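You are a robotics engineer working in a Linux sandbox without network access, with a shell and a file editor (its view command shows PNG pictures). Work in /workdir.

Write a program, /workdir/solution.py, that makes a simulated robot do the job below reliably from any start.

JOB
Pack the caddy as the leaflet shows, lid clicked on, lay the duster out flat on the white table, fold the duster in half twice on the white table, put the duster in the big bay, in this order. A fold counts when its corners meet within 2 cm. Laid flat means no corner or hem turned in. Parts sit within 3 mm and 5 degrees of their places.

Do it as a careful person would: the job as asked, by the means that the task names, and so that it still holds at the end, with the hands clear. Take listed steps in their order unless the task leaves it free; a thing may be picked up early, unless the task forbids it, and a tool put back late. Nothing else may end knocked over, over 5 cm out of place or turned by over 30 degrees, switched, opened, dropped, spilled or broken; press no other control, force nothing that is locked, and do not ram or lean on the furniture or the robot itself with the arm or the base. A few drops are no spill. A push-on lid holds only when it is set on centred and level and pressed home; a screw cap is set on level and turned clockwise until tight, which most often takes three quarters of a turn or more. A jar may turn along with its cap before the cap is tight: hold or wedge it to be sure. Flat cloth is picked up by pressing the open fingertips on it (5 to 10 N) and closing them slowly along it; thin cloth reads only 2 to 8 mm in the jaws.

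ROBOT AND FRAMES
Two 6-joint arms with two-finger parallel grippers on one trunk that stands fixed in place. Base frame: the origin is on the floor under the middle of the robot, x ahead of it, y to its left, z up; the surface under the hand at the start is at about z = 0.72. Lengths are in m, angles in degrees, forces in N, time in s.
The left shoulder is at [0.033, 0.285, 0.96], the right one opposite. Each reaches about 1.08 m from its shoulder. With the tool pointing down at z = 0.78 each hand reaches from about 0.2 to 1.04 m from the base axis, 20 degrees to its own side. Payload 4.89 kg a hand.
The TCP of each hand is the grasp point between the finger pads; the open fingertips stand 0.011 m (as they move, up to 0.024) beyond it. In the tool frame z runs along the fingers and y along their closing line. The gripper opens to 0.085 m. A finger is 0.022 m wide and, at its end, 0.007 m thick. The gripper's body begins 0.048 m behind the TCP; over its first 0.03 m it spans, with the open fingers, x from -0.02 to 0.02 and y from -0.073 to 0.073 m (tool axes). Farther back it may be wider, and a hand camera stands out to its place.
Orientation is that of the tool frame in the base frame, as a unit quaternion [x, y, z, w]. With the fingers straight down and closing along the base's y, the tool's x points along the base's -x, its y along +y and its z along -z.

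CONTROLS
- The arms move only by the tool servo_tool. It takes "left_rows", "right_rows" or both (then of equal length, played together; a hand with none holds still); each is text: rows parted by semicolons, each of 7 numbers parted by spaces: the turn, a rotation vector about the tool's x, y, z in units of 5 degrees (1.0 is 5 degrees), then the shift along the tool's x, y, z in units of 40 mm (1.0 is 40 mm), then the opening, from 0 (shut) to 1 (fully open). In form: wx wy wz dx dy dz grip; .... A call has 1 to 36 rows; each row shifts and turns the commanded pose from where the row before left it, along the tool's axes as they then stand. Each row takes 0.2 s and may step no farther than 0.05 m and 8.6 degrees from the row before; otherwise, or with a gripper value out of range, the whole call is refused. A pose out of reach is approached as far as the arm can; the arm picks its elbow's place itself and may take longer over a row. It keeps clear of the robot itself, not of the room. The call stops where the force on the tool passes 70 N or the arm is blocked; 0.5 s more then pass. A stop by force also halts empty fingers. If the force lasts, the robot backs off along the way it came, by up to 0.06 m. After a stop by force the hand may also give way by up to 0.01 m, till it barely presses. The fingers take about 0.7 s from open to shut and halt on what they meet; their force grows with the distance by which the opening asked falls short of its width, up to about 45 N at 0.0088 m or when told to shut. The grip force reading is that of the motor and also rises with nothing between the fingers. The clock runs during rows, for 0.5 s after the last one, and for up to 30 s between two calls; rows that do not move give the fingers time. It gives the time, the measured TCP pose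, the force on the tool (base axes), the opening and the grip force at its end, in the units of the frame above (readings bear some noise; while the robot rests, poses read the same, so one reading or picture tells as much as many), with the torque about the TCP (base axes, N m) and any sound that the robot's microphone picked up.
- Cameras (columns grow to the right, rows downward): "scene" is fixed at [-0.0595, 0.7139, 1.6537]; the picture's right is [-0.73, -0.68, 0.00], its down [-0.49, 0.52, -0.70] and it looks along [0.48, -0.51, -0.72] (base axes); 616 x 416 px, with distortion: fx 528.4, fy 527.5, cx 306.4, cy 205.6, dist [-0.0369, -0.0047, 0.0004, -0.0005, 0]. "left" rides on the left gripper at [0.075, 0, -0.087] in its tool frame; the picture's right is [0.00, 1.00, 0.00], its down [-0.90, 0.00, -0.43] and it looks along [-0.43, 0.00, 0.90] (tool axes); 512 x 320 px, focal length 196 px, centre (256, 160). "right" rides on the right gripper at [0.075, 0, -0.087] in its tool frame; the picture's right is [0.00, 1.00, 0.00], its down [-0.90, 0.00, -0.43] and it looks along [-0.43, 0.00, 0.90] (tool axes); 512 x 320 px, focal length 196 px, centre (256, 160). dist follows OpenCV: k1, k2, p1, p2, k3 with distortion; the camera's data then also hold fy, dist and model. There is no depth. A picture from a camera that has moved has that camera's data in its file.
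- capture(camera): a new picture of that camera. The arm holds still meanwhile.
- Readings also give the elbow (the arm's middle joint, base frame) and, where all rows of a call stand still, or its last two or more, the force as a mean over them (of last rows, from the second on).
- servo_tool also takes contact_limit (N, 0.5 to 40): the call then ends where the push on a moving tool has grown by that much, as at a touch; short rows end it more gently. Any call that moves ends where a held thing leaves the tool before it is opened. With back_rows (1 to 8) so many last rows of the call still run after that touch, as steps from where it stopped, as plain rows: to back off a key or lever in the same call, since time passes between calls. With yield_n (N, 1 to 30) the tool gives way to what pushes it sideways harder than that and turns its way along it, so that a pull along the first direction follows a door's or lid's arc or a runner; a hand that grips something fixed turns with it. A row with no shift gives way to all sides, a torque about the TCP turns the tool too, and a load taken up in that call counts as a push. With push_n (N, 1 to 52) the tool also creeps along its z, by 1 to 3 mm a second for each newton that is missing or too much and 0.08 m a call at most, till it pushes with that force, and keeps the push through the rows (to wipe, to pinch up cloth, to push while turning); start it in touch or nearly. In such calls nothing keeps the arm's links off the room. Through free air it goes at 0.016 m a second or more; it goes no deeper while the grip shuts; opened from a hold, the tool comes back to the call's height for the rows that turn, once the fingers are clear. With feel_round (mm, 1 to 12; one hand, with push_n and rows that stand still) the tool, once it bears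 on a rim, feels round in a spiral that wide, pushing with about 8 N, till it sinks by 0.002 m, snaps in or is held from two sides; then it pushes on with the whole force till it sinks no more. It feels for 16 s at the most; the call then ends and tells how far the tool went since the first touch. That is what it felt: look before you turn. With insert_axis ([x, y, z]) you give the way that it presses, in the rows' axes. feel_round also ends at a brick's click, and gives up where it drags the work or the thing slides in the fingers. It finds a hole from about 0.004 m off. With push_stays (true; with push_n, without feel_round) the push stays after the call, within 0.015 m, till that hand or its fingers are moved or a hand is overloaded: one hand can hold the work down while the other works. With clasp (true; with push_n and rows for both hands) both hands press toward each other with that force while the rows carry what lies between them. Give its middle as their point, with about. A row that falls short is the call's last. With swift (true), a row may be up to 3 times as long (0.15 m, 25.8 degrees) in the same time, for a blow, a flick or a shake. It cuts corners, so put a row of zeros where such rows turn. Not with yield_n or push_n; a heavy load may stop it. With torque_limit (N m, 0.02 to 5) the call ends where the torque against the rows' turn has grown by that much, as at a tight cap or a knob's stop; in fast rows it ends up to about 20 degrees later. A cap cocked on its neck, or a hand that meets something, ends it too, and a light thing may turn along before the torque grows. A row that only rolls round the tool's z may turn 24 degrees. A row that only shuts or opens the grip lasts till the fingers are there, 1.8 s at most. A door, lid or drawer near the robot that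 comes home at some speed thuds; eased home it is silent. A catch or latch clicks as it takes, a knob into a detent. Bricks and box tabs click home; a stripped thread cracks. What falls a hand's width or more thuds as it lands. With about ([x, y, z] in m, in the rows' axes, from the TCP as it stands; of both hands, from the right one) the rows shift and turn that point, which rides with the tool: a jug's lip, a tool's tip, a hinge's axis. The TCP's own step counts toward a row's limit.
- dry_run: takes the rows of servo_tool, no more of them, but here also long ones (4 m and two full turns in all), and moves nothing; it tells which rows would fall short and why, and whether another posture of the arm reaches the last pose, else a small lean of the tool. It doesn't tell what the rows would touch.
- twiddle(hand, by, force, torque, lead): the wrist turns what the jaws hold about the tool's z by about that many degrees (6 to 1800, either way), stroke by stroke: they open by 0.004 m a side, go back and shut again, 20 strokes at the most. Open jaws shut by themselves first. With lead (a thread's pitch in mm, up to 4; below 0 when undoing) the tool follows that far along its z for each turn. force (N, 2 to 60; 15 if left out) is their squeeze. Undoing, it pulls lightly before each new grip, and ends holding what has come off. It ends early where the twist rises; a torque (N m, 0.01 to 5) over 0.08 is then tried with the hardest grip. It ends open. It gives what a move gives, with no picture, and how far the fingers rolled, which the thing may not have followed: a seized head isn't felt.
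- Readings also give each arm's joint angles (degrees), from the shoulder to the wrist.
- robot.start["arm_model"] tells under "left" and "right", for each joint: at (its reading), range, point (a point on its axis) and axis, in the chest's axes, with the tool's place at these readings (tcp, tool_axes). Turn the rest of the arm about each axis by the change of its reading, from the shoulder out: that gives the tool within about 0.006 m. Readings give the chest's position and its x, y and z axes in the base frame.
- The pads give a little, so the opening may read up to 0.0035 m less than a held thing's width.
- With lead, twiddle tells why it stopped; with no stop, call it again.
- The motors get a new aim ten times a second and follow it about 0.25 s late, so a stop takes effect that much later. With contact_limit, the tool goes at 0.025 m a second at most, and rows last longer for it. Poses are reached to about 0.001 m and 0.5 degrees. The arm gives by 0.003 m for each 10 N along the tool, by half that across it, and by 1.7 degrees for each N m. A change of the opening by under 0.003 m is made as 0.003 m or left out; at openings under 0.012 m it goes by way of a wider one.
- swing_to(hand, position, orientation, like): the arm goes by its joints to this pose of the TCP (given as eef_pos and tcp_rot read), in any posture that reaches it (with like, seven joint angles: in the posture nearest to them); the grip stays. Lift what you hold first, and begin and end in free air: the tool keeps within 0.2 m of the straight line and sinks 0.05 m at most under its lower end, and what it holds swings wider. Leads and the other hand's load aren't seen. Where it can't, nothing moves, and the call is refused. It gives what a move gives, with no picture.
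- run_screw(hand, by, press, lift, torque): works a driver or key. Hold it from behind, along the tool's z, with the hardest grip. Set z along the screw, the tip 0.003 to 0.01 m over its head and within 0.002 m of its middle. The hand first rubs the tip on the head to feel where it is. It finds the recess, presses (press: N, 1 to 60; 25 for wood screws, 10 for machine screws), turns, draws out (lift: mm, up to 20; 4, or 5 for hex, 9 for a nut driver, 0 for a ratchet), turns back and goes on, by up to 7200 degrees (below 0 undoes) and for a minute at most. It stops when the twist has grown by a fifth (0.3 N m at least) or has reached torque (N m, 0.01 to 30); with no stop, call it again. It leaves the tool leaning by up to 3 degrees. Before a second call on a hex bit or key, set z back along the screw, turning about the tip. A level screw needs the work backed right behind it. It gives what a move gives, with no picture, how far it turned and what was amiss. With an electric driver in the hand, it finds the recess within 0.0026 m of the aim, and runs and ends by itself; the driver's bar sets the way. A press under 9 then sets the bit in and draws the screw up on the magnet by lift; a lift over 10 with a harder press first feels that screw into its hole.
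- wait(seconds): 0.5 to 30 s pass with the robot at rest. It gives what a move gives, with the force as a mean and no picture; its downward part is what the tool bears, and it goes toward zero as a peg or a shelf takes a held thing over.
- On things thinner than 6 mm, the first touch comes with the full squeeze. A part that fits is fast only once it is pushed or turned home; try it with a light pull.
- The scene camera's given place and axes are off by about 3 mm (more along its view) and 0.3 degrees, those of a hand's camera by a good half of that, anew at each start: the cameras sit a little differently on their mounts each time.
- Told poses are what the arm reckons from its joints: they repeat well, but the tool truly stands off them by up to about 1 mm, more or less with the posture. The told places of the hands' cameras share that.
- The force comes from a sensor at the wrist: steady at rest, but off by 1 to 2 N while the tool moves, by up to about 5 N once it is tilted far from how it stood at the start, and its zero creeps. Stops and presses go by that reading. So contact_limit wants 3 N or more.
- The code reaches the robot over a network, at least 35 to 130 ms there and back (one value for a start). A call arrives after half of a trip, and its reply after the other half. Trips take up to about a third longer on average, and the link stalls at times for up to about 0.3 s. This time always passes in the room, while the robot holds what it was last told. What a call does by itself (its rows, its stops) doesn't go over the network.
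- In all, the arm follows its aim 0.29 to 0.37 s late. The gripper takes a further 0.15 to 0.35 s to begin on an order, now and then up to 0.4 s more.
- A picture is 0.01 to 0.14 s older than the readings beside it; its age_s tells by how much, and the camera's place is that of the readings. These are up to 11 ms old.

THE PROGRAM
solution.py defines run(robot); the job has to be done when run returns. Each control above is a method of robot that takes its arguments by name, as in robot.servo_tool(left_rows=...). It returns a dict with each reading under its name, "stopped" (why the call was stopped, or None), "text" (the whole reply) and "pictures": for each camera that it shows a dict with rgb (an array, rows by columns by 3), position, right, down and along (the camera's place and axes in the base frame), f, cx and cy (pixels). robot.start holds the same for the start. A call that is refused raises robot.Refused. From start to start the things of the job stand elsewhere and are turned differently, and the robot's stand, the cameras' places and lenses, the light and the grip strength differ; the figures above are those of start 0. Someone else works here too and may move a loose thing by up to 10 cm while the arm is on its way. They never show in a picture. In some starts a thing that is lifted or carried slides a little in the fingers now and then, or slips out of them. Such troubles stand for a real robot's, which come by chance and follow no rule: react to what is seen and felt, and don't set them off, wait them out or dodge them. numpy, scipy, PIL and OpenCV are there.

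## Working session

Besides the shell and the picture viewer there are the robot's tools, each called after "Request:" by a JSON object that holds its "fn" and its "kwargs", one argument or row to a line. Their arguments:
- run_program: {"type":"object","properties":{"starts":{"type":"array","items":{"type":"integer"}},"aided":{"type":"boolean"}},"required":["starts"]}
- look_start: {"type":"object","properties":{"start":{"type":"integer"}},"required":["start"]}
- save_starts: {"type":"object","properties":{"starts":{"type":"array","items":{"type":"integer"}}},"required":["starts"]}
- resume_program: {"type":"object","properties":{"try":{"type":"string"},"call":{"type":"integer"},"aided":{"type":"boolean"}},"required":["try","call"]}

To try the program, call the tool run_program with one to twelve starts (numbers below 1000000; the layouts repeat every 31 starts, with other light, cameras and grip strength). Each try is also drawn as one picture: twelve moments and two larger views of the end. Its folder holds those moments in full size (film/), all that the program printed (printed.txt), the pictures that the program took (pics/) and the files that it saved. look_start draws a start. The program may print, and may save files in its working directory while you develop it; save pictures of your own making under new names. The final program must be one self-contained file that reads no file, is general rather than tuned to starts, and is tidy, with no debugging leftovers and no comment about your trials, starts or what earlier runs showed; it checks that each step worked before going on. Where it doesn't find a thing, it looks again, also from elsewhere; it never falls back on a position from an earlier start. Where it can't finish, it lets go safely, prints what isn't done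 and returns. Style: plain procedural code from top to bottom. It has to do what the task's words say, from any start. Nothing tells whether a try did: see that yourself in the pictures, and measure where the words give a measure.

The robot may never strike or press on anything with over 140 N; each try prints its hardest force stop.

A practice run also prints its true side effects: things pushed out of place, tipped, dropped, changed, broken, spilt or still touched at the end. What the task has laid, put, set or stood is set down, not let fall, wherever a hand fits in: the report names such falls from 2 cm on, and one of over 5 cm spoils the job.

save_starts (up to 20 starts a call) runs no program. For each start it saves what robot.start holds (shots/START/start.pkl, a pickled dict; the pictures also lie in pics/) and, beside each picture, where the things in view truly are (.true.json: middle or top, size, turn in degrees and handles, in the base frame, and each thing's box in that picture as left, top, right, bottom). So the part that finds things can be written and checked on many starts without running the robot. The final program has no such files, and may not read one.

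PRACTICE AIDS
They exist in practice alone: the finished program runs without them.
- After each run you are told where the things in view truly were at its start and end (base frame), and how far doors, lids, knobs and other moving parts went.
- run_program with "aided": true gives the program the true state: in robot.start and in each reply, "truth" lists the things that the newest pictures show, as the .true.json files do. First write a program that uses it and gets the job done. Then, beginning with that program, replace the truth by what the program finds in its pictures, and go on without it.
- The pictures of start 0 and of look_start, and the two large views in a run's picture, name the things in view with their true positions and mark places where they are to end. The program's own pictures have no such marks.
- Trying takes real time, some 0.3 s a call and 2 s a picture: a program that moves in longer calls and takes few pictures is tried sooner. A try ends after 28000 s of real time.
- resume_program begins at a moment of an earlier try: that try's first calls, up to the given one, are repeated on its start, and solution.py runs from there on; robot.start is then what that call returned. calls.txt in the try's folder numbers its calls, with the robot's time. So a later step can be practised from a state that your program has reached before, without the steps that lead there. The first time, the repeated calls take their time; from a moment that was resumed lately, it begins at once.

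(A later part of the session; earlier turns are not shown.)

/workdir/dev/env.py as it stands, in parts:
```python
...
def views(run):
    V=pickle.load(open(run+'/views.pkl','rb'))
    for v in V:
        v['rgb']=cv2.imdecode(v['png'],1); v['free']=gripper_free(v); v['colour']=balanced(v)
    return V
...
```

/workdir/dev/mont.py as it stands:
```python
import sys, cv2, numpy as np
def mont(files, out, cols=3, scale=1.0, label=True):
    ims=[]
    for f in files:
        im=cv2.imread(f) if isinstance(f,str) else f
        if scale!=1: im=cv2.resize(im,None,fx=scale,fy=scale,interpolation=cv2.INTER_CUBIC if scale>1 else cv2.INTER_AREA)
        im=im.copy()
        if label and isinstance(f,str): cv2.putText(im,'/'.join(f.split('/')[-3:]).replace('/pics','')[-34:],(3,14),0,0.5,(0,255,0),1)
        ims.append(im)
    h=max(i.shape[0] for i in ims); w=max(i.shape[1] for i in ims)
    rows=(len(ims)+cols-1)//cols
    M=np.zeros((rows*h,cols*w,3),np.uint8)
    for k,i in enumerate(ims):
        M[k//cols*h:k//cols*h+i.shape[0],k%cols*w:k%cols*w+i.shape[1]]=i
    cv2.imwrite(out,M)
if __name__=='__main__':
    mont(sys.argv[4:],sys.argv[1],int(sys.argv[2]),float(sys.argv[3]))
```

```bash
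cd /workdir && cat src/e_duster_look.py src/f_duster.py | head -c 29000
```

```text
# ---------------------------------------------------------------- seeing the duster

DUSTER_SIDE = 0.33
CLOTH_Z = TABLE_Z + 0.002


def yellowness(colour):
    """About 0 on the table and 1 on the duster."""
    red, green, blue = np.moveaxis(colour, -1, 0)
    depth = (green - blue) / (green + blue + 0.05)
    hue = (red - green) / np.maximum(red - blue, 0.02)
    return np.clip(depth / 0.6, 0, 1) * np.clip((0.5 - hue) / 0.1, 0, 1)


def duster_outline(views, middle, half=0.36, z=CLOTH_Z, enough=0.4):
    """The duster's outline on the table as points 1 mm apart, anticlockwise; None if it does not show."""
    grid = make_grid(middle - half, middle + half, 0.001)
    least, seen = np.ones(grid["shape"], np.float32), np.zeros(grid["shape"], bool)
    for view in views:
        colour, shown = from_above(view, grid, z)
        least = np.where(shown, np.minimum(least, yellowness(colour)), least)
        seen |= shown
    mask = (cv2.GaussianBlur(least * seen, (0, 0), 1.0) > enough).astype(np.uint8)
    contours = cv2.findContours(mask, cv2.RETR_EXTERNAL, cv2.CHAIN_APPROX_NONE)[0]
    if not contours or max(map(cv2.contourArea, contours)) < 5000:
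        return None
    contour = max(contours, key=cv2.contourArea)
    points = ndimage.gaussian_filter1d(grid_places(grid, contour[:, 0, ::-1]), 1.5, axis=0, mode="wrap")
    points = points if signed_area(points) > 0 else points[::-1]
    closed = np.vstack([points, points[:1]])
    run = np.concatenate([[0], np.cumsum(np.linalg.norm(np.diff(closed, axis=0), axis=1))])
    return np.stack([np.interp(np.arange(0, run[-1], 0.001), run, c) for c in closed.T], 1)


def signed_area(points):
    following = np.roll(points, -1, axis=0)
    return 0.5 * float(np.sum(points[:, 0] * following[:, 1] - points[:, 1] * following[:, 0]))


def fit_line(points):
    """A line's middle, its direction from the first point to the last, and the worst misfit."""
    middle = points.mean(0)
    direction = np.linalg.svd(points - middle, full_matrices=False)[2][0]
    direction = direction * np.sign(direction @ (points[-1] - points[0]))
    return middle, direction, float(np.abs((points - middle) @ leftward(direction)).max())


def crossing(a, along_a, b, along_b):
    return a + along_a * ((b - a) @ leftward(along_b)) / (along_a @ leftward(along_b))


def outline_corners(outline):
    """The outline's points that jut out, each with its angle, its bluntness and its two hems."""
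    count = len(outline)
    before, after = np.roll(outline, 16, axis=0) - outline, np.roll(outline, -16, axis=0) - outline
    angles = np.degrees(np.arctan2(after[:, 0] * before[:, 1] - after[:, 1] * before[:, 0], (after * before).sum(1))) % 360
    corners = []
    for i in np.flatnonzero((angles == ndimage.minimum_filter1d(angles, 25, mode="wrap")) & (angles < 150)):
        sides = [outline[(i + way * np.arange(min(320, count // 2))) % count] for way in (1, -1)]
        lines = [fit_line(side[4:28]) for side in sides]
        angle = (heading(lines[1][1]) - heading(lines[0][1])) % 360
        if not 15 < angle < 160:
            continue
        tip = crossing(*lines[0][:2], *lines[1][:2])
        hems = [next((n for n in range(20, len(side), 5) if fit_line(side[4:n])[2] > 0.0025), len(side)) / 1000 for side in sides]
        corners.append({"index": i, "point": outline[i], "tip": tip, "angle": angle, "out": -unit(lines[0][1] + lines[1][1]),
                        "blunt": float(np.linalg.norm(outline - tip, axis=1).min()), "crooked": max(lines[0][2], lines[1][2]),
                        "hems": hems, "ways": [lines[0][1], lines[1][1]]})
    return corners


def fit_sheet(outline):
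    """The four-sided figure that the outline follows, and how far the cloth falls short of it."""
    box = cv2.boxPoints(cv2.minAreaRect(outline.astype(np.float32))).astype(float)
    corners = box if signed_area(box) > 0 else box[::-1]
    for band in (0.03, 0.012, 0.006):
        lines = []
        for a, b in zip(corners, np.roll(corners, -1, axis=0)):
            along, across = (outline - a) @ unit(b - a) / length(b - a), (outline - a) @ leftward(unit(b - a))
            near = (along > 0.1) & (along < 0.9) & (np.abs(across) < band)
            lines.append(fit_line(outline[near][np.argsort(along[near])])[:2] if near.sum() > 30 else (a, unit(b - a)))
        fitted = np.array([crossing(*lines[i - 1], *lines[i]) for i in range(4)])
        if np.abs(fitted - corners).max() < 0.04:
            corners = fitted
    following = np.roll(corners, -1, axis=0)
    hems = [a + np.linspace(0.15, 0.85, 30)[:, None] * (b - a) for a, b in zip(corners, following)]
    return {"corners": corners, "middle": corners.mean(0), "sides": np.linalg.norm(following - corners, axis=1),
            "area": signed_area(outline), "outline": outline,
            "corner gaps": np.array([np.linalg.norm(outline - c, axis=1).min() for c in corners]),
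            "hem gaps": np.array([np.linalg.norm(outline[:, None] - hem, axis=2).min(0).max() for hem in hems])}


# ---------------------------------------------------------------- handling cloth
# A grip is where to pinch: {"at": the middle of the jaws, "out": the way they close, "gap": their opening}.
# A lay takes one grip a hand, lifts the cloth till it hangs and draws it down onto the table again.

def lay_poses(lay, middle, z, share=1.0, spread=1.0, placing=False):
    """The hands' poses with the held cloth about `middle`, turned by a share of the lay's spin."""
    poses = {}
    for hand, offset in lay["offsets"].items():
        offset = spun(offset, lay["spin"] * share)
        lean = -unit(offset) * lay["apart"] - lay["way"] * lay["tip"] * placing
        spot = (middle + offset * spread, z, lay["poses"][hand][3] + lay["spin"] * share)
        poses[hand] = level_pose(hand, *spot, 0.0, lean) if placing else leaned_to_reach(hand, tips_pose(*spot, lean, 0.0))
    return poses


def lay_stations(lay, spread=1.0):
    """The stations of a lay: up and over to where the cloth hangs, then down to the goal."""
    goal = lay["goal"] - [0.0, max(0.0, lay["span"] * spread - 0.29) / 2]
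    top, start = lay["floor"] + lay["hang"] + 0.025, goal - lay["way"] * lay["run"]
    up = [lay_poses(lay, lay["middle"], top - 0.2 * lay["hang"], 0.0)]
    up += [lay_poses(lay, lay["middle"] + (start - lay["middle"]) * share, top, share, spread) for share in (0.34, 0.67, 1.0)]
    down = [lay_poses(lay, (start + goal) / 2, (top + lay["floor"] + 0.02) / 2, 1.0, spread)]
    down += [lay_poses(lay, goal + lay["way"] * ahead, lay["floor"] + z, 1.0, spread, True) for ahead, z in lay["landing"]]
    return up, down


def plan_lay(grips, lead, way, goal, hang, **details):
    """Plan a lay after which the cloth's direction `lead` points along `way`. Gives None where the arms cannot do it."""
    middle = np.mean([grip["at"] for grip in grips.values()], axis=0)
    offsets = {hand: grip["at"] - middle for hand, grip in grips.items()}
    lay = {"grips": grips, "middle": middle, "offsets": offsets, "span": 2 * max(map(length, offsets.values())), "way": way, "goal": goal,
           "spin": wrap(heading(way) - heading(lead)), "hang": hang, "run": hang + 0.06, "floor": TABLE_Z, "apart": 0.0, "tip": 0.0,
           "landing": ((0.0, 0.02), (-0.012, 0.004), (0.0, 0.004)), "poses": {}, "cost": 0.0, **details}
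    if len(grips) == 2:
        line = wrap(heading(offsets["left"]) - 90)
        if abs(line) > 110 or abs(line + lay["spin"]) > 80:
            return None
        lay["apart"], lay["cost"] = float(np.clip((0.22 - lay["span"]) * 150, 0, 15)), abs(line) / 90
    for hand, grip in grips.items():
        options = []
        for yaw in wrap(heading(grip["out"]) - 90, 180) + np.array([-180, 0, 180]):
            start = level_pose(hand, grip["at"], TABLE_Z + 0.007, yaw, grip["gap"], -unit(offsets[hand]) * lay["apart"])
            end = None if start is None else lay_poses(dict(lay, poses={hand: start}, offsets={hand: offsets[hand]}), goal, lay["floor"], placing=True)[hand]
            if end is not None and toward(yaw) @ offsets[hand] <= max(0.0, lay["span"] - 0.2):
                options.append((max(abs(yaw), abs(end[3])) / 180 + (length(start[4:]) + length(end[4:])) / 40, start))
        if not options:
            return None
        cost, lay["poses"][hand] = min(options, key=lambda option: option[0])
        lay["cost"] += cost
    while not all(reachable(hand, p) for hand, p in lay_poses(lay, goal - way * lay["run"], lay["floor"] + hang + 0.025).items()):
        lay["run"], lay["cost"] = lay["run"] - 0.02, lay["cost"] + 0.1
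        if lay["run"] < 0.85 * hang:
            return None
    return lay


def routes_of(stations):
    return {hand: [station[hand] for station in stations] for hand in stations[0]}


def approach(lay):
    """The stations that bring the hands over their grips; an idle hand goes to rest."""
    stations = [{}, {}]
    for hand in HANDS:
        p = lay["poses"].get(hand)
        stations[0][hand] = at_height(where(hand), max(1.0, where(hand)[2])) if p is None else leaned_to_reach(hand, at_height(p, 0.92))
        stations[1][hand] = rest_pose(hand) if p is None else raised(p, 0.05)
    return stations


def arms_can(robot, lay):
    """Ask the robot whether its arms get through all the stations of a lay."""
    up, down = lay_stations(lay)
    if any(p is None for station in down for p in station.values()):
        return False
    rows = {}
    for hand in HANDS:
        route = [where(hand)] + [station.get(hand, rest_pose(hand)) for station in approach(lay) + [lay["poses"]] + up + down]
        route = [p for a, b in zip(route, route[1:]) for p in (a, (a + b) / 2)] + route[-1:]
        rows[hand + "_rows"] = ";".join(row_text(a, b, 0.04) for a, b in zip(route, route[1:]))
    try:
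        return "fall short" not in robot.dry_run(**rows)["text"]
    except robot.Refused:
        return False


def first_possible(robot, lays):
    lays = sorted((lay for lay in lays if lay), key=lambda lay: lay["cost"])
    return next((lay for lay in lays[:14] if arms_can(robot, lay)), None)


def pinch(robot, hand, p, grip):
    """Press the open fingertips on the cloth and close them slowly. Tells whether cloth is between them.

    In a scoop the inner finger stands still, pinning all layers, and the outer one brings the edge to it."""
    gap, drift = grip["gap"], -grip["out"] * grip["gap"] / 2 * grip.get("scoop", False)
    go(robot, {hand: p}, opening=gap, speed=0.15)
    closing = [(shifted(p, drift * share), gap * (1 - share)) for share in np.arange(1, PINCH_ROWS + 1) / PINCH_ROWS]
    play(robot, {hand: [(p, gap)] * 4 + closing}, push_n=grip.get("push", PINCH_PUSH))
    move(robot, {hand: raised(where(hand), 0.006)}, rest=1)
    log("PINCH", hand, gap, PINCH_ROWS, grip.get("push", PINCH_PUSH), width(hand))  # dev
    return width(hand) > 0.001


def take_grips(robot, lay):
    now["opening"].update({hand: grip["gap"] for hand, grip in lay["grips"].items()})
    go(robot, routes_of(approach(lay)))
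    for hand, grip in lay["grips"].items():
        for more in (0.0, 0.008, 0.016):
            p = shifted(lay["poses"][hand], -grip["out"] * more * grip.get("at edge", False))
            if more:
                go(robot, {hand: raised(p, 0.015)}, opening=grip["gap"] + more, rest=2)
            if pinch(robot, hand, p, dict(grip, gap=grip["gap"] + more)):
                break
        else:
            raise Trouble("the pinch caught nothing")


def carry_out(robot, lay, stretch=False):
    """Do a lay up to where the cloth lies on the table, still held."""
    take_grips(robot, lay)
    up, down = lay_stations(lay)
    go(robot, routes_of(up), speed=0.18)
    now["duster"] = now["spot"]
    if stretch:
        middle = (tips("left") + tips("right")) / 2
        move(robot, lay_poses(lay, middle[:2], middle[2], 1.0, 0.43 / lay["span"]), contact_limit=3)
        taut = length((tips("left") - tips("right"))[:2]) - SLACK
        log("SPAN", lay["span"], taut + SLACK)  # dev
        up, down = lay_stations(lay, taut / lay["span"])
        if any(p is None for station in down for p in station.values()):
            down = lay_stations(lay)[1]
        go(robot, up[-1], rest=3)
    if min(width(hand) for hand in lay["grips"]) < 0.0005:
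        raise Trouble("the duster slipped")
    go(robot, routes_of(down[:2]), speed=0.14)
    go(robot, routes_of(down[2:]), speed=0.03, rest=1)


def smooth_out(robot, lay):
    """Undo the pinches: press the fingertips down and open them, the outer one smoothing the cloth outward."""
    for hand, grip in lay["grips"].items():
        p, out, gap = where(hand), spun(grip["out"], lay["spin"]), grip["gap"] + SPREAD_MORE
        opening = [(shifted(p, out * gap / 2 * k / 5), gap * k / 5) for k in range(1, 6)]
        play(robot, {hand: [(p, 0.0)] * 3 + opening + opening[-1:]}, push_n=SPREAD_PUSH)
    move(robot, {hand: raised(where(hand), 0.04) for hand in lay["grips"]})


def slip_off(robot, lay):
    """Open the jaws a little and draw them off a fold, forward and up."""
    set_jaws(robot, lay["grips"], 0.02)
    move(robot, {hand: [raised(shifted(where(hand), lay["way"] * ahead), up) for ahead, up in ((0.016, 0.012), (0.025, 0.07))]
                 for hand in lay["grips"]}, speed=0.08)


def drop_everything(robot):
    """Put down whatever cloth is held, where it hangs, and lift the hands."""
    holding = [hand for hand in HANDS if 0.0005 < width(hand) and now["opening"][hand] < 0.001]
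    if holding:
        middle = np.mean([tips(hand)[:2] for hand in holding], axis=0)
        over = {hand: leaned_to_reach(hand, shifted(where(hand), now["spot"] - middle)) for hand in holding}
        move(robot, {hand: [p, raised(p, min(0.0, TABLE_Z + 0.03 - tips(hand)[2]))] for hand, p in over.items()}, speed=0.15)
    set_jaws(robot, HANDS, 0.05, 2)
    move(robot, {hand: at_height(where(hand), max(0.86, where(hand)[2])) for hand in HANDS})


# ---------------------------------------------------------------- laying the duster out

def overhead(robot, spot, height=0.5, yaw=0.0):
    routes = {"left": rest_pose("left"), "right": viewpoint("right", spot, height, yaw)}
    go(robot, {hand: [leaned_to_reach(hand, at_height(where(hand), max(where(hand)[2], 0.92))), p] for hand, p in routes.items()},
       opening=FULL_OPEN, rest=1)
    return snap(robot, "right")


def find_work_spot(robot):
    """Note the middle of a clear stretch of the white table, as near to both arms as can be."""
    caddy = now["places"]["caddy"][:2]
    grid = make_grid(caddy + [-0.45, -1.0], caddy + [0.55, -0.13], 0.005)
    clear = np.zeros(grid["shape"], bool)
    for ahead in (-0.08, 0.16):
        colour, seen = from_above(overhead(robot, caddy + [ahead, -0.46]), grid, TABLE_Z)
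        white = (np.abs(depth_and_hue(colour)[0]) < 0.13) & (colour.mean(-1) > 0.45)
        clear |= seen & (white | ndimage.binary_dilation(yellowness(colour) > 0.5, iterations=3))
    clear = ndimage.binary_fill_holes(clear) & ~ndimage.binary_opening(~clear, iterations=2)
    for room in ((84, 78), (78, 72), (68, 66)):
        spots = grid_places(grid)[ndimage.minimum_filter(clear, room, mode="constant")]
        if len(spots):
            now["spot"] = now["duster"] = spots[np.argmin(np.linalg.norm(spots - [0.47, 0.1], axis=1))]
            log("SPOT", now["spot"], now["spot"] - TRUTH.get("white table", {"top": [0, 0]})["top"][:2], room)  # dev
            return
    raise Trouble("there is no room on the table for the duster")


def shows_whole(view, outline):
    rim = with_height(outline + 0.008 * np.array([unit(point) for point in outline - outline.mean(0)]), CLOTH_Z)
    return sample(view["free"], project(view, rim)).min() > 0.99


def look_at_duster(robot, yaw=0.0):
    """The duster's outline, seen whole from above if that can be had."""
    outline = None
    for height in (0.49, 0.52, 0.6):
        view = overhead(robot, now["duster"], height, yaw)
        outline = duster_outline([view], now["duster"], 0.45)
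        if outline is not None:
            now["duster"] = (outline.min(0) + outline.max(0)) / 2
            if shows_whole(view, outline):
                break
    if outline is None:
        raise Trouble("the duster is not to be seen")
    return outline


def corner_doubt(corner):
    """Near 0 for a clean corner of the duster; larger where it looks more like the end of a fold."""
    return abs(corner["angle"] - 90) / 20 + corner["blunt"] / 0.004 + corner["crooked"] / 0.002


def edge_grip(outline, near, out, gap):
    """A grip with its outer finger just on the cloth, where a line through `near` along `out` leaves it."""
    band = outline[(np.abs((outline - near) @ leftward(out)) < 0.0015) & (np.abs((outline - near) @ out) < 0.07)]
    edge = near if len(band) == 0 else near + out * ((band - near) @ out).max()
    return {"at": edge - out * (CORNER_INSET + gap / 2), "out": out, "gap": gap, "at edge": True}


def hem_ends(outline, corner, way):
    """From a corner, the point of the outline that is farthest along one of its hems, and how good a line the two make."""
    walk = outline[(corner["index"] + way * np.arange(min(480, len(outline) * 2 // 3))) % len(outline)]
    along = fit_line(walk[4:max(60, int(1000 * corner["hems"][way < 0]))])[1]
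    forward, inward = (walk - corner["point"]) @ along, (walk - corner["point"]) @ leftward(along) * way
    worth = np.where(np.hypot(forward, inward) < DUSTER_SIDE + 0.012, forward - np.abs(inward), -1.0)
    worth += 0.5 * np.minimum.accumulate(np.minimum(0.0, inward + 0.01 + 0.08 * forward))
    best = int(np.argmax(worth))
    return walk[best], float(worth[best])


def opening_lays(outline):
    """Two-handed lays by a corner and a point as far as can be along one of its hems."""
    lays, corners = [], outline_corners(outline)
    for corner in corners:
        for side in (1, -1):
            end, worth = hem_ends(outline, corner, side)
            along, whole = unit(end - corner["point"]), worth > 0.28
            lead = -side * leftward(along)
            if not whole and any(other["angle"] < 110 and length(other["point"] - end) < 0.03 for other in corners):
                end = end - along * 0.03
            cost = corner_doubt(corner) + (DUSTER_SIDE - worth) / 0.05
            cost += 2.5 * all(any(length(point - held) < 0.08 for held in now["held"]) for point in (end, corner["point"]))
            if length(end - corner["point"]) < 0.17 or cost > 8:
                continue
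            for dearer, skew in enumerate((SKEW, 0)):
                outs = [spun(lead, -side * skew), spun(lead, side * skew * whole)]
                ends = [point + inward * 0.018 * (out @ lead > 0.9) for point, inward, out in zip((corner["point"], end), (along, -along), outs)]
                grips = [edge_grip(outline, point, out, PINCH_GAP) for point, out in zip(ends, outs)]
                for left, right in (grips, grips[::-1]):
                    ahead = -leftward(unit(left["at"] - right["at"]))
                    way = np.array([math.copysign(1.0, ahead @ lead), 0.0])
                    lay = plan_lay({"left": left, "right": right}, ahead * way[0], way, now["spot"] + way * 0.115, 0.31, run=0.36)
                    if lay:
                        lays.append(dict(lay, cost=lay["cost"] / 3 + cost + 1.5 * dearer, note=(corner_doubt(corner), worth, skew)))
    return lays


def dragging_lays(outline):
    """One-handed lays that draw the duster out by a corner, so that the corner opposite trails free."""
    lays, way = [], np.array([0.0, -1.0])
    for corner in outline_corners(outline):
        grip = edge_grip(outline, corner["point"], corner["out"], PINCH_GAP)
        for twist in (0, 60, -60, 120, -120):
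            lay = plan_lay({"right": grip}, spun(corner["out"], twist), way, now["spot"] + way * 0.24, 0.42, run=0.45)
            if lay:
                jutting = length(corner["point"] - outline.mean(0))
                lays.append(dict(lay, cost=lay["cost"] / 2 + corner_doubt(corner) - jutting / 0.05 + abs(twist) / 60, note=(corner_doubt(corner), twist)))
    return lays


def is_flat(sheet):
    return (np.abs(sheet["sides"] - DUSTER_SIDE).max() < 0.012 and sheet["corner gaps"].max() < 0.012
            and sheet["hem gaps"].max() < 0.007 and sheet["area"] > 0.94 * DUSTER_SIDE ** 2)


def lay_out_flat(robot):
    """Lay the duster again and again till it is flat; the longer it gets no better, the more freely the grips are chosen."""
    chance, best, stalled, now["held"] = np.random.default_rng(0), 0.0, 0, []
    for _ in range(ROUNDS):
        outline = look_at_duster(robot)
        sheet = fit_sheet(outline)
        log("SHEET", sheet["area"] / DUSTER_SIDE ** 2, sheet["sides"], sheet["corner gaps"], sheet["hem gaps"])  # dev
        if is_flat(sheet):
            return sheet
        stalled = 0 if sheet["area"] > min(best + 0.004, 0.08) else stalled + 1
        best = max(best - 0.002, sheet["area"])
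        lays = opening_lays(outline) + [dict(lay, cost=lay["cost"] + 8 - min(stalled, 3)) for lay in dragging_lays(outline)]
        try:
            lay = first_possible(robot, [dict(lay, cost=lay["cost"] + chance.uniform(0, min(stalled, 4))) for lay in lays])
            if lay is None:
                raise Trouble("the duster is out of reach")
            log_lay(lay)  # dev
            carry_out(robot, lay, stretch=len(lay["grips"]) == 2)
            now["held"] = [tips(hand)[:2] for hand in lay["grips"]]
            smooth_out(robot, lay)
        except Trouble as trouble:
            log("TROUBLE", trouble)  # dev
            drop_everything(robot)
    raise Trouble("the duster would not lie flat")


# ---------------------------------------------------------------- folding

def measure_sheet(robot):
    """The sheet as seen from two opposite sides, which cancels the error in how the camera sits."""
    first, second = [fit_sheet(look_at_duster(robot, yaw)) for yaw in (-90.0, 90.0)]
    order = min((np.roll(np.arange(4), k) for k in range(4)), key=lambda order: length(first["corners"] - second["corners"][order]))
    sheet = dict(first, corners=(first["corners"] + second["corners"][order]) / 2, sides=(first["sides"] + second["sides"][order]) / 2)
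    log("SHEET2", sheet["area"] / DUSTER_SIDE ** 2, sheet["sides"], sheet["corner gaps"], sheet["hem gaps"], second["middle"] - first["middle"], sheet["corners"])  # dev
    return sheet


def folding_lays(sheet, ways, gap):
    """Lays that take the middle line across the sheet's length, so that its two halves hang together."""
    middles = (sheet["corners"] + np.roll(sheet["corners"], -1, axis=0)) / 2
    lays = []
    for i in np.flatnonzero(sheet["sides"] > sheet["sides"].max() - 0.05):
        line = unit(middles[i] - middles[i - 2])
        ends = {"left": middles[i] - line * 0.016, "right": middles[i - 2] + line * 0.016}
        grips = {hand: {"at": at, "out": leftward(line), "gap": gap, "push": FOLD_PUSH} for hand, at in ends.items()}
        for preference, way in enumerate(ways):
            for lead in (leftward(line), -leftward(line)):
                lay = plan_lay(grips, lead, toward(way), now["spot"] + toward(way) * 0.06, DUSTER_SIDE / 2 - gap / 2 + 0.01,
                               tip=FOLD_TIP, landing=((-0.012, 0.016), (0.0, 0.008)))
                if lay:
                    lays.append(dict(lay, cost=lay["cost"] + preference / 2, note=(way,)))
    return lays


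def fold_in_half(robot, sheet, ways, gap):
    lay = first_possible(robot, folding_lays(sheet, ways, gap))
    if lay is None:
        raise Trouble("the duster's middle line is out of reach")
    log_lay(lay)  # dev
    carry_out(robot, lay)
    slip_off(robot, lay)
    now["spine"] = lay["way"]
    return measure_sheet(robot)


# ---------------------------------------------------------------- into the bay

def put_in_bay(robot, sheet):
    """Take the folded duster by its last fold and draw it down into the bay."""
    caddy = now["places"]["caddy"]
    middles = (sheet["corners"] + np.roll(sheet["corners"], -1, axis=0)) / 2
    i = int(np.argmax(middles @ now["spine"]))
    out = -leftward(unit(sheet["corners"][i - 3] - sheet["corners"][i]))
    grip = {"at": middles[i] - out * (BAY_BITE - 0.022), "out": out, "gap": 0.044, "scoop": True}
    depth = length(middles[i] - middles[i - 2])
    ways = [toward(caddy[2] + 90), toward(caddy[2] - 90)]
    lays = [plan_lay({"left": grip}, out, way, in_base(caddy, BAY_MIDDLE) + way * (depth / 2 - 0.025), 0.19, run=0.17, floor=0.725,
                     tip=BAY_TIP, landing=((-0.012, 0.018), (0.0, 0.008)), note=(0,)) for way in ways]
    lay = first_possible(robot, lays)
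    if lay is None:
        raise Trouble("the folded duster is out of reach")
    log_lay(lay)  # dev
    carry_out(robot, lay)
    set_jaws(robot, ["left"], 0.022)
    move(robot, {"left": raised(where("left"), 0.1)}, speed=0.08)
    look_over(robot, in_base(caddy, BAY_MIDDLE), 0.42)
```

```bash
cd /workdir && cat dev/vc.py dev/vz.py dev/env.py dev/tl; for s in 124 125 126 127 131 133 137 140 149; do echo == $s; grep -E "^(PARAMS|SPOT|SHEET|SHEET2|MEET|TROUBLE|SPAN)" runs/017_start$s/log.txt | cut -c1-190; done
```

```text
from env import *
# cloth views of a run: vc.py run [scale] [starts...]
n=int(sys.argv[1]); sc=float(sys.argv[2]) if len(sys.argv)>2 else 0.4
rows=[]
for d in runs(n):
    if len(sys.argv)>3 and d.split('start')[1] not in sys.argv[3:]: continue
    ims=[]; V=views(d)
    for i,v in enumerate(V):
        if 'duster' not in v['truth'] or 'look_at_duster' not in v['who']: continue
        if i+1<len(V) and 'look_at_duster' in V[i+1]['who'] and V[i+1]['call']-v['call']<=3 and 'lay' not in v: continue
        t=v['truth']['duster']; c=np.array(t['centre'][:2]); g=make_grid(c-[0.21,0.23],c+[0.21,0.23],0.001)
        im=show(from_above(v,g,CLOTH_Z)[0])
        for k in t['own_corners']: cv2.circle(im,px(g,k),6,(0,0,255) if k[2]<0.7235 else (255,0,255),2)
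        if 'lay' in v:
            for h,gr in v['lay']['grips'].items(): cv2.line(im,px(g,gr['at']-gr['out']*gr['gap']/2),px(g,gr['at']+gr['out']*gr['gap']/2),(255,0,0) if h=='left' else (0,120,0),4)
            cv2.putText(im,'%s'%heading(v['lay']['way']).__round__(),(2,410),0,0.9,(0,0,0),2)
        cv2.putText(im,'%s.%d %.2f'%(d.split('start')[1],i,t['lies_open']),(2,24),0,0.9,(0,0,0),2)
        ims.append(im)
    if ims: rows.append(ims)
w=min(8,max(map(len,rows))); rows=[r[k:k+w] for r in rows for k in range(0,len(r),w)]
mont([r[i] if i<len(r) else np.zeros_like(rows[0][0]) for r in rows for i in range(w)],'/workdir/view/a.png',w,sc)
from env import *
# zoomed cloth views: vz.py run start.view ...
ims=[]; C={}
for a in sys.argv[2:]:
    s,i=a.split('.'); d='/workdir/runs/%03d_start%s'%(int(sys.argv[1]),s)
    if d not in C: C[d]=views(d)
    v=C[d][int(i)]; t=v['truth']['duster']; c=np.array(t['centre'][:2]); h=0.2 if t['lies_open']>0.4 else 0.13
    g=make_grid(c-h,c+h,h/210)
    col=from_above(v,g,CLOTH_Z)[0]; im=show(np.clip((col-0.35)*1.6+0.35,0,9))
    for k in t['own_corners']: cv2.circle(im,px(g,k),3,(0,0,255) if k[2]<0.7235 else (255,0,255),1)
    cv2.putText(im,'%s %.2f z%.3f'%(a,t['lies_open'],t['top_z']),(2,16),0,0.55,(0,0,0),1); ims.append(im)
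mont(ims,'/workdir/view/a.png',3,1)
import glob,pickle,sys,json,os
sys.path.insert(0,'/workdir/dev')
from mont import mont
def log(*a): pass
for f in sorted(glob.glob('/workdir/src/*.py')): exec(compile(open(f).read(),f,'exec'))
now['shoulder']={h:np.array([0.06,0.42*SIDE[h],0.96]) for h in HANDS}
def views(run):
    V=pickle.load(open(run+'/views.pkl','rb'))
    for v in V:
        v['rgb']=cv2.imdecode(v['png'],1); v['free']=gripper_free(v); v['colour']=balanced(v)
    return V
def runs(n): return sorted(glob.glob('/workdir/runs/%03d_*'%n),key=lambda d:(len(d),d))
def show(colour):
    return np.ascontiguousarray(np.clip(colour[::-1,::-1,::-1]*200,0,255).astype(np.uint8))
def px(grid,p):
    c=(np.asarray(p)[:2]-grid['low'])/grid['cell']
    return (int(round(grid['shape'][1]-1-c[1])),int(round(grid['shape'][0]-1-c[0])))
PINCH_GAP=0.044; CORNER_INSET=0.008; SKEW=45; FOLD_TIP=25.; FOLD_PUSH=10; now["held"]=[]
#!/bin/bash
# tl run start n : tail of the log without the long parts
grep -v -E '^(  |Traceback)' /workdir/runs/$1_start$2/log.txt | tail -${3:-15} | sed -E 's/<pack_caddy//; s/ \[\[0\..*$//; s/stopped in row ([0-9]+) \((left|right) hand\): the force on the tool changed.*/TOUCH r\1/; s/.insert_axis.: \[[^]]*\]//' | cut -c1-${4:-250}
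== 124
PARAMS 60
SPOT [0.4697, -0.1724] [-0.0473, -0.1124] (84, 78)
SHEET 0.1959 [0.2887, 0.1148, 0.2754, 0.1012] [0.0093, 0.0099, 0.0389, 0.0615] [0.023, 0.0308, 0.0374, 0.049]
SPAN 0.2415 0.3276
SHEET 0.3775 [0.331, 0.2036, 0.3102, 0.1974] [0.109, 0.0077, 0.015, 0.0258] [0.0937, 0.0232, 0.011, 0.0806]
SPAN 0.2257 0.3224
TROUBLE the arm did not get where it was sent (stopped in row 4 (right hand): the held thing left the tool; the commanded pose is now the measured one)
SHEET 0.1888 [0.1827, 0.1412, 0.1429, 0.1319] [0.0037, 0.015, 0.0091, 0.015] [0.0133, 0.0036, 0.0033, 0.0082]
SHEET 0.3007 [0.145, 0.2026, 0.161, 0.2764] [0.0173, 0.0345, 0.0082, 0.0198] [0.0181, 0.0172, 0.0024, 0.0147]
SPAN 0.1725 0.1946
SHEET 0.577 [0.271, 0.2358, 0.3138, 0.2267] [0.0599, 0.0046, 0.007, 0.0165] [0.0247, 0.0039, 0.0046, 0.0447]
SPAN 0.239 0.2398
SHEET 0.9128 [0.3223, 0.3102, 0.3242, 0.3155] [0.0023, 0.0213, 0.0171, 0.0052] [0.0066, 0.002, 0.0116, 0.0029]
SPAN 0.2702 0.2708
SHEET 0.9736 [0.3336, 0.3274, 0.3258, 0.3277] [0.0227, 0.0089, 0.0141, 0.0161] [0.0035, 0.0024, 0.0045, 0.0025]
SPAN 0.258 0.2572
SHEET 0.9492 [0.331, 0.3202, 0.3226, 0.3266] [0.0115, 0.0219, 0.0128, 0.0155] [0.0021, 0.0144, 0.0017, 0.0036]
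SPAN 0.2488 0.2577
== 125
PARAMS 45
SPOT [0.5715, -0.12] [-0.0955, -0.11] (84, 78)
SHEET 0.1624 [0.2037, 0.1153, 0.2084, 0.0961] [0.0049, 0.0279, 0.0202, 0.0101] [0.0184, 0.0119, 0.0179, 0.0085]
SHEET 0.2804 [0.0965, 0.3412, 0.1324, 0.3148] [0.0277, 0.0189, 0.0407, 0.033] [0.0149, 0.0141, 0.022, 0.0333]
SPAN 0.273 0.3289
SHEET 0.3434 [0.166, 0.3939, 0.1625, 0.3939] [0.021, 0.0712, 0.1073, 0.0197] [0.0492, 0.0826, 0.0857, 0.0115]
SPAN 0.2588 0.285
SHEET 0.9174 [0.3348, 0.3202, 0.2904, 0.3259] [0.0101, 0.0176, 0.0047, 0.0023] [0.0017, 0.0015, 0.0051, 0.0024]
SPAN 0.2777 0.2745
SHEET 0.9133 [0.2807, 0.3299, 0.3371, 0.3238] [0.0125, 0.0079, 0.0073, 0.0097] [0.0017, 0.0011, 0.0018, 0.0041]
SPAN 0.2771 0.281
SHEET 0.9352 [0.3285, 0.3193, 0.319, 0.3146] [0.0003, 0.008, 0.0099, 0.0067] [0.0013, 0.0024, 0.002, 0.001]
SPAN 0.2806 0.2841
SHEET 0.9685 [0.3244, 0.321, 0.3282, 0.3274] [0.0003, 0.0022, 0.0071, 0.0054] [0.0012, 0.0017, 0.0017, 0.001]
SHEET2 0.9665 [0.324, 0.3199, 0.3278, 0.3277] [0.0017, 0.0017, 0.0071, 0.0048] [0.0008, 0.0011, 0.0015, 0.0011] [-0.0004, 0.0035] [[0.4029, 0.0431], [0.4052, -0.281], [0.725, -0.2758], [0.73
MEET flat [317, 324, 330, 332, 455, 466] 0.96 0.73
SHEET2 0.4958 [0.3307, 0.16, 0.339, 0.1648] [0.0027, 0.001, 0.0144, 0.005] [0.001, 0.0019, 0.0017, 0.0006] [-0.0004, 0.0031] [[0.4008, -0.058], [0.6372, -0.2892], [0.7532, -0.1789], [0.5143,
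MEET fold1 [5, 16, 323, 327, 335, 340] 0.51 0.737
SHEET2 0.2768 [0.1581, 0.1833, 0.1901, 0.2021] [0.008, 0.0022, 0.0204, 0.0427] [0.0013, 0.0026, 0.0342, 0.0148] [-0.0004, 0.0038] [[0.4844, -0.0364], [0.4902, -0.1944], [0.6712, -0.2231], [0
MEET fold2 [18, 46, 69, 80, 85, 97] 0.29 0.755
== 126
PARAMS 60
SPOT [0.5715, -0.1079] [-0.0955, -0.0979] (84, 78)
SHEET 0.2033 [0.2307, 0.1406, 0.1867, 0.0993] [0.0095, 0.0228, 0.009, 0.012] [0.0073, 0.0074, 0.0197, 0.0064]
SPAN 0.1642 0.2705
SHEET 0.4269 [0.2785, 0.2713, 0.2821, 0.2686] [0.0044, 0.0118, 0.158, 0.0158] [0.0305, 0.1255, 0.1316, 0.0051]
SPAN 0.1973 0.226
SHEET 0.4423 [0.2842, 0.2819, 0.2814, 0.2975] [0.0124, 0.1718, 0.0132, 0.0128] [0.1439, 0.1405, 0.011, 0.0303]
SPAN 0.2905 0.3414
SHEET 0.5601 [0.3116, 0.2704, 0.3408, 0.2726] [0.0148, 0.0124, 0.1577, 0.0061] [0.0065, 0.1241, 0.1273, 0.0054]
SPAN 0.2004 0.1958
SHEET 0.8471 [0.3161, 0.317, 0.3313, 0.3168] [0.042, 0.0142, 0.0047, 0.0392] [0.0333, 0.0015, 0.0256, 0.0062]
SPAN 0.2479 0.2546
SHEET 0.9547 [0.3262, 0.318, 0.3226, 0.3257] [0.0072, 0.0042, 0.0161, 0.0015] [0.0013, 0.0021, 0.0014, 0.002]
SPAN 0.273 0.2722
SHEET 0.9354 [0.3119, 0.3238, 0.3252, 0.3216] [0.0072, 0.0169, 0.0011, 0.0022] [0.0096, 0.0018, 0.0022, 0.0011]
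SPAN 0.2708 0.2722
SHEET 0.8946 [0.3204, 0.2857, 0.3187, 0.3324] [0.0118, 0.0183, 0.0183, 0.0043] [0.0048, 0.0065, 0.0065, 0.0008]
SPAN 0.2661 0.2682
== 127
PARAMS 45
SPOT [0.7235, -0.0519] [-0.0935, -0.1919] (84, 78)
SHEET 0.1655 [0.2189, 0.1174, 0.2466, 0.0756] [0.0213, 0.0108, 0.0414, 0.0082] [0.0127, 0.0271, 0.0151, 0.013]
SPAN 0.2109 0.3593
SHEET 0.4822 [0.2581, 0.267, 0.3215, 0.2907] [0.1524, 0.0155, 0.0021, 0.0126] [0.1275, 0.0016, 0.0141, 0.1241]
TROUBLE the arm did not get where it was sent (stopped in row 18 (right hand): the held thing left the tool; the commanded pose is now the measured one)
SHEET 0.1927 [0.1871, 0.0892, 0.1915, 0.1449] [0.0057, 0.0163, 0.0259, 0.0195] [0.0095, 0.0163, 0.0083, 0.0015]
SHEET 0.2652 [0.1114, 0.4126, 0.1269, 0.2984] [0.0004, 0.0339, 0.0549, 0.0043] [0.0173, 0.0374, 0.0359, 0.0328]
SHEET 0.4079 [0.194, 0.3249, 0.1613, 0.2854] [0.079, 0.0098, 0.0136, 0.0021] [0.05, 0.0034, 0.0083, 0.077]
SHEET 0.3064 [0.0638, 0.4122, 0.186, 0.4649] [0.0169, 0.0023, 0.0282, 0.1123] [0.0081, 0.0044, 0.0844, 0.0774]
TROUBLE the arm did not get where it was sent (stopped in row 10 (right hand): the held thing left the tool; the commanded pose is now the measured one)
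SHEET 0.3151 [0.1266, 0.4044, 0.1088, 0.4349] [0.085, 0.0037, 0.018, 0.0535] [0.0676, 0.01, 0.0372, 0.0526]
SHEET 0.3119 [0.0889, 0.3867, 0.1768, 0.4764] [0.0479, 0.011, 0.023, 0.0968] [0.035, 0.0022, 0.0703, 0.0776]
== 131
PARAMS 45
SPOT [0.7705, -0.0779] [-0.0965, -0.1179] (84, 78)
SHEET 0.1818 [0.21, 0.142, 0.1562, 0.1038] [0.0236, 0.0184, 0.0172, 0.0139] [0.0079, 0.01, 0.0254, 0.0127]
SHEET 0.3519 [0.1651, 0.3206, 0.1272, 0.3241] [0.0774, 0.0058, 0.0283, 0.0293] [0.0586, 0.0049, 0.0201, 0.0461]
SPAN 0.2437 0.2701
SHEET 0.5915 [0.2674, 0.2516, 0.2888, 0.3141] [0.0024, 0.0468, 0.0898, 0.02] [0.0339, 0.0706, 0.0584, 0.0029]
SPAN 0.2511 0.2447
SHEET 0.9264 [0.3084, 0.3239, 0.3306, 0.3238] [0.0308, 0.0254, 0.0016, 0.0151] [0.0115, 0.0043, 0.0025, 0.0108]
SPAN 0.263 0.2693
SHEET 0.9411 [0.3342, 0.3303, 0.3081, 0.3271] [0.0079, 0.0098, 0.0491, 0.0096] [0.0027, 0.0177, 0.0128, 0.0015]
SPAN 0.2811 0.2776
SHEET 0.9676 [0.3215, 0.3296, 0.3305, 0.3311] [0.0264, 0.0362, 0.0047, 0.0061] [0.0107, 0.0034, 0.0014, 0.0013]
SPAN 0.2441 0.246
SHEET 0.8707 [0.3303, 0.3131, 0.3281, 0.273] [0.0056, 0.0123, 0.0303, 0.0003] [0.0012, 0.0075, 0.0113, 0.0016]
SPAN 0.2761 0.275
SHEET 0.9858 [0.3275, 0.3256, 0.3314, 0.332] [0.0036, 0.0251, 0.0042, 0.0087] [0.0023, 0.0021, 0.0022, 0.0011]
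SPAN 0.2797 0.2795
== 133
PARAMS 45
SPOT [0.5733, -0.1281] [-0.0937, -0.1181] (84, 78)
SHEET 0.2194 [0.2203, 0.1348, 0.23, 0.1227] [0.0098, 0.0232, 0.0327, 0.0408] [0.018, 0.0289, 0.0312, 0.0252]
SHEET 0.3931 [0.388, 0.2077, 0.3754, 0.1445] [0.0126, 0.0228, 0.1145, 0.0819] [0.0108, 0.0889, 0.0831, 0.0653]
SPAN 0.2998 0.329
SHEET 0.466 [0.2047, 0.419, 0.2037, 0.419] [0.0257, 0.1244, 0.1249, 0.0312] [0.1066, 0.0892, 0.0982, 0.0094]
SPAN 0.2798 0.282
SHEET 0.9431 [0.3196, 0.3249, 0.3274, 0.3243] [0.0379, 0.005, 0.0147, 0.0027] [0.0017, 0.0014, 0.0014, 0.0136]
SPAN 0.2689 0.2751
SHEET 0.9426 [0.3281, 0.3213, 0.32, 0.3213] [0.0073, 0.0025, 0.0181, 0.0119] [0.0012, 0.0102, 0.0024, 0.0023]
SPAN 0.2755 0.2741
SHEET 0.9387 [0.3147, 0.3255, 0.3236, 0.3236] [0.007, 0.0158, 0.0054, 0.0095] [0.0072, 0.0018, 0.0016, 0.0014]
SPAN 0.2661 0.2723
SHEET 0.9558 [0.3257, 0.3145, 0.3295, 0.3277] [0.0081, 0.0045, 0.0166, 0.0002] [0.0011, 0.0107, 0.002, 0.0011]
SPAN 0.2748 0.2785
SHEET 0.9582 [0.3218, 0.3266, 0.3277, 0.3238] [0.0002, 0.0213, 0.0022, 0.0094] [0.0127, 0.0013, 0.0022, 0.0018]
SPAN 0.2711 0.2705
== 137
PARAMS 45
SPOT [0.5164, -0.1765] [-0.1006, -0.1165] (84, 78)
SHEET 0.2289 [0.173, 0.1525, 0.1954, 0.1432] [0.0094, 0.0161, 0.0175, 0.0204] [0.0038, 0.0087, 0.0133, 0.0065]
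SPAN 0.145 0.2155
SHEET 0.3491 [0.2045, 0.2768, 0.1986, 0.2931] [0.0049, 0.0367, 0.128, 0.0164] [0.0128, 0.1047, 0.1044, 0.0073]
SPAN 0.2189 0.2361
SHEET 0.8282 [0.3009, 0.3249, 0.31, 0.299] [0.0161, 0.0109, 0.0056, 0.0131] [0.0022, 0.0057, 0.0041, 0.029]
SPAN 0.278 0.2839
SHEET 0.9427 [0.3288, 0.318, 0.3083, 0.3346] [0.0074, 0.012, 0.0192, 0.0053] [0.0039, 0.0032, 0.0028, 0.0016]
SPAN 0.2831 0.283
SHEET 0.9494 [0.3116, 0.329, 0.3347, 0.3198] [0.0119, 0.0081, 0.0106, 0.0195] [0.0017, 0.0015, 0.0014, 0.0017]
SPAN 0.275 0.2836
SHEET 0.9388 [0.3387, 0.3343, 0.3183, 0.3037] [0.01, 0.0078, 0.0388, 0.013] [0.0016, 0.0068, 0.007, 0.0017]
SPAN 0.2806 0.2787
SHEET 0.9656 [0.3178, 0.3287, 0.3273, 0.3319] [0.0149, 0.0074, 0.0068, 0.0102] [0.0033, 0.0023, 0.0024, 0.0013]
SPAN 0.2765 0.2873
SHEET 0.9333 [0.3267, 0.324, 0.2959, 0.3386] [0.0107, 0.0127, 0.011, 0.0083] [0.0034, 0.0021, 0.0016, 0.0013]
SPAN 0.2821 0.285
== 140
PARAMS 60
SPOT [0.7259, -0.1878] [-0.0911, -0.1778] (84, 78)
SHEET 0.171 [0.1793, 0.0735, 0.1988, 0.135] [0.0127, 0.0027, 0.0132, 0.0097] [0.0017, 0.0031, 0.0086, 0.0049]
SPAN 0.13 0.2072
SHEET 0.3587 [0.2463, 0.2078, 0.1545, 0.2792] [0.0164, 0.0212, 0.0627, 0.022] [0.0096, 0.0559, 0.0457, 0.016]
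SPAN 0.1395 0.2843
SHEET 0.5018 [0.3169, 0.2561, 0.3201, 0.3021] [0.164, 0.0169, 0.0095, 0.0136] [0.1171, 0.0275, 0.0014, 0.1578]
SPAN 0.2607 0.2626
SHEET 0.8206 [0.3383, 0.3042, 0.2824, 0.3068] [0.0094, 0.0205, 0.0113, 0.0093] [0.002, 0.0026, 0.0378, 0.0058]
SPAN 0.2323 0.2266
SHEET 0.9291 [0.2993, 0.3245, 0.3298, 0.3268] [0.0116, 0.0145, 0.011, 0.0009] [0.0033, 0.0102, 0.0019, 0.0129]
SPAN 0.2701 0.2659
SHEET 0.9572 [0.3316, 0.3287, 0.3249, 0.322] [0.0111, 0.0162, 0.0225, 0.0182] [0.0019, 0.0097, 0.0016, 0.0026]
SPAN 0.2585 0.2527
SHEET 0.9682 [0.3356, 0.3293, 0.3215, 0.3252] [0.026, 0.0158, 0.0072, 0.0136] [0.0048, 0.0014, 0.0035, 0.0013]
SPAN 0.2622 0.2608
SHEET 0.9537 [0.3358, 0.3238, 0.3241, 0.3246] [0.0126, 0.0204, 0.0266, 0.0291] [0.0009, 0.0121, 0.0016, 0.0027]
SPAN 0.2527 0.2481
== 149
PARAMS 60
SPOT [0.5724, -0.0591] [-0.0946, -0.1491] (84, 78)
SHEET 0.1809 [0.122, 0.2335, 0.079, 0.2075] [0.0225, 0.0199, 0.021, 0.0077] [0.0218, 0.0115, 0.0097, 0.0067]
SPAN 0.1281 0.1561
SHEET 0.2724 [0.1614, 0.2856, 0.0924, 0.2433] [0.0248, 0.017, 0.0257, 0.0194] [0.0135, 0.0193, 0.0119, 0.0112]
SPAN 0.2215 0.3244
SHEET 0.7259 [0.3197, 0.3399, 0.3096, 0.2672] [0.0811, 0.0097, 0.0089, 0.057] [0.0523, 0.0017, 0.0476, 0.0471]
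SPAN 0.2728 0.2715
SHEET 0.9753 [0.325, 0.3344, 0.3303, 0.3175] [0.0032, 0.0197, 0.0006, 0.0043] [0.0011, 0.0014, 0.0011, 0.0033]
SPAN 0.275 0.2886
SHEET 0.9604 [0.317, 0.3285, 0.3291, 0.3259] [0.0163, 0.0058, 0.0153, 0.002] [0.006, 0.001, 0.0008, 0.0014]
SPAN 0.2691 0.2941
TROUBLE the duster slipped
SHEET 0.2378 [0.2206, 0.154, 0.1522, 0.1826] [0.0163, 0.0399, 0.0072, 0.0115] [0.0098, 0.032, 0.0203, 0.0116]
SHEET 0.6622 [0.226, 0.3748, 0.2444, 0.3681] [0.0472, 0.024, 0.0762, 0.0225] [0.0417, 0.0437, 0.055, 0.0042]
SPAN 0.26 0.2762
SHEET 0.8462 [0.3105, 0.3275, 0.3225, 0.3267] [0.0681, 0.0393, 0.0033, 0.0126] [0.0267, 0.0068, 0.0011, 0.0564]
SPAN 0.2517 0.2671
TROUBLE the duster slipped
```

```bash
cd /workdir && python3 dev/vc.py 17 0.36 124 126 133 137 131 140 | tail -3
```

```text
(no output)
```

View /workdir/view/a.png

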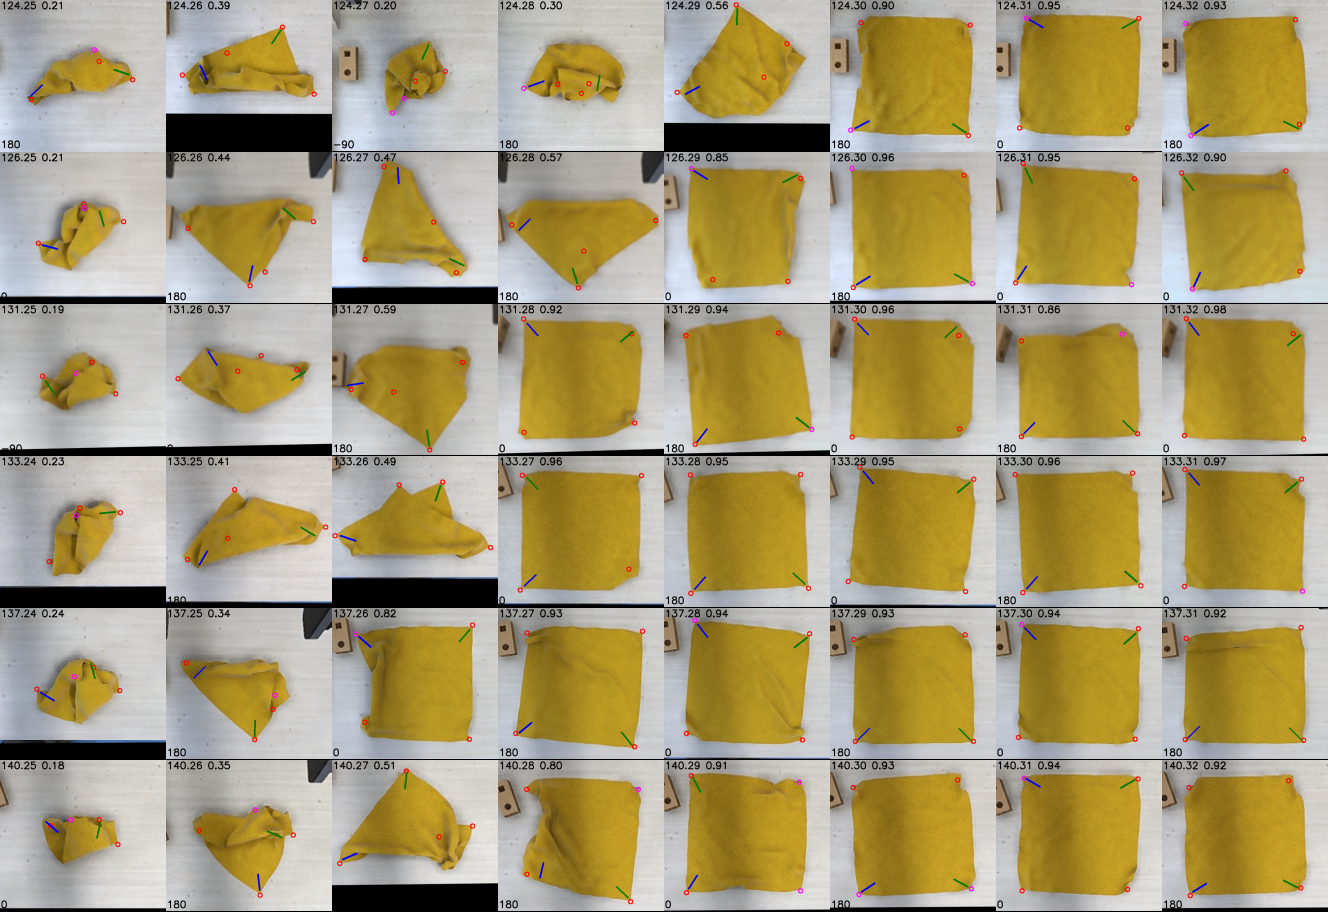

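```bash
cd /workdir && cat > dev/t.py <<'E'
from env import *
V=views('/workdir/runs/017_start133')
print(V[-1]['truth']['duster'])
print([ (k) for k in V[-1]['truth']])
E
python3 dev/t.py; ls runs/017_start133; cat runs/017_start133/printed.txt | head; python3 dev/vz.py 17 133.28 133.30 133.31 124.31 140.30 140.31 137.30 126.30 131.32
```

```text
{'name': 'duster', 'centre': [0.575, -0.132, 0.722], 'corners': [[0.409, -0.293, 0.729], [0.72, -0.29, 0.721], [0.747, 0.034, 0.721], [0.422, 0.035, 0.722]], 'top_z': 0.742, 'own_corners': [[0.747, 0.034, 0.721], [0.422, 0.035, 0.722], [0.409, -0.293, 0.729], [0.72, -0.29, 0.721]], 'lies_open': 0.97}
['little wax tin', 'cork block', 'dark filler stick', 'wax brush', 'red wax lid', 'duster', 'white table', 'big bay', 'caddy leaflet', 'polishing caddy', 'brush holder', 'upright divider']
calls.txt
film
film.png
log.txt
pics
printed.txt
solution.py
views.pkl
<run_path>.Trouble: the duster would not lie flat
```

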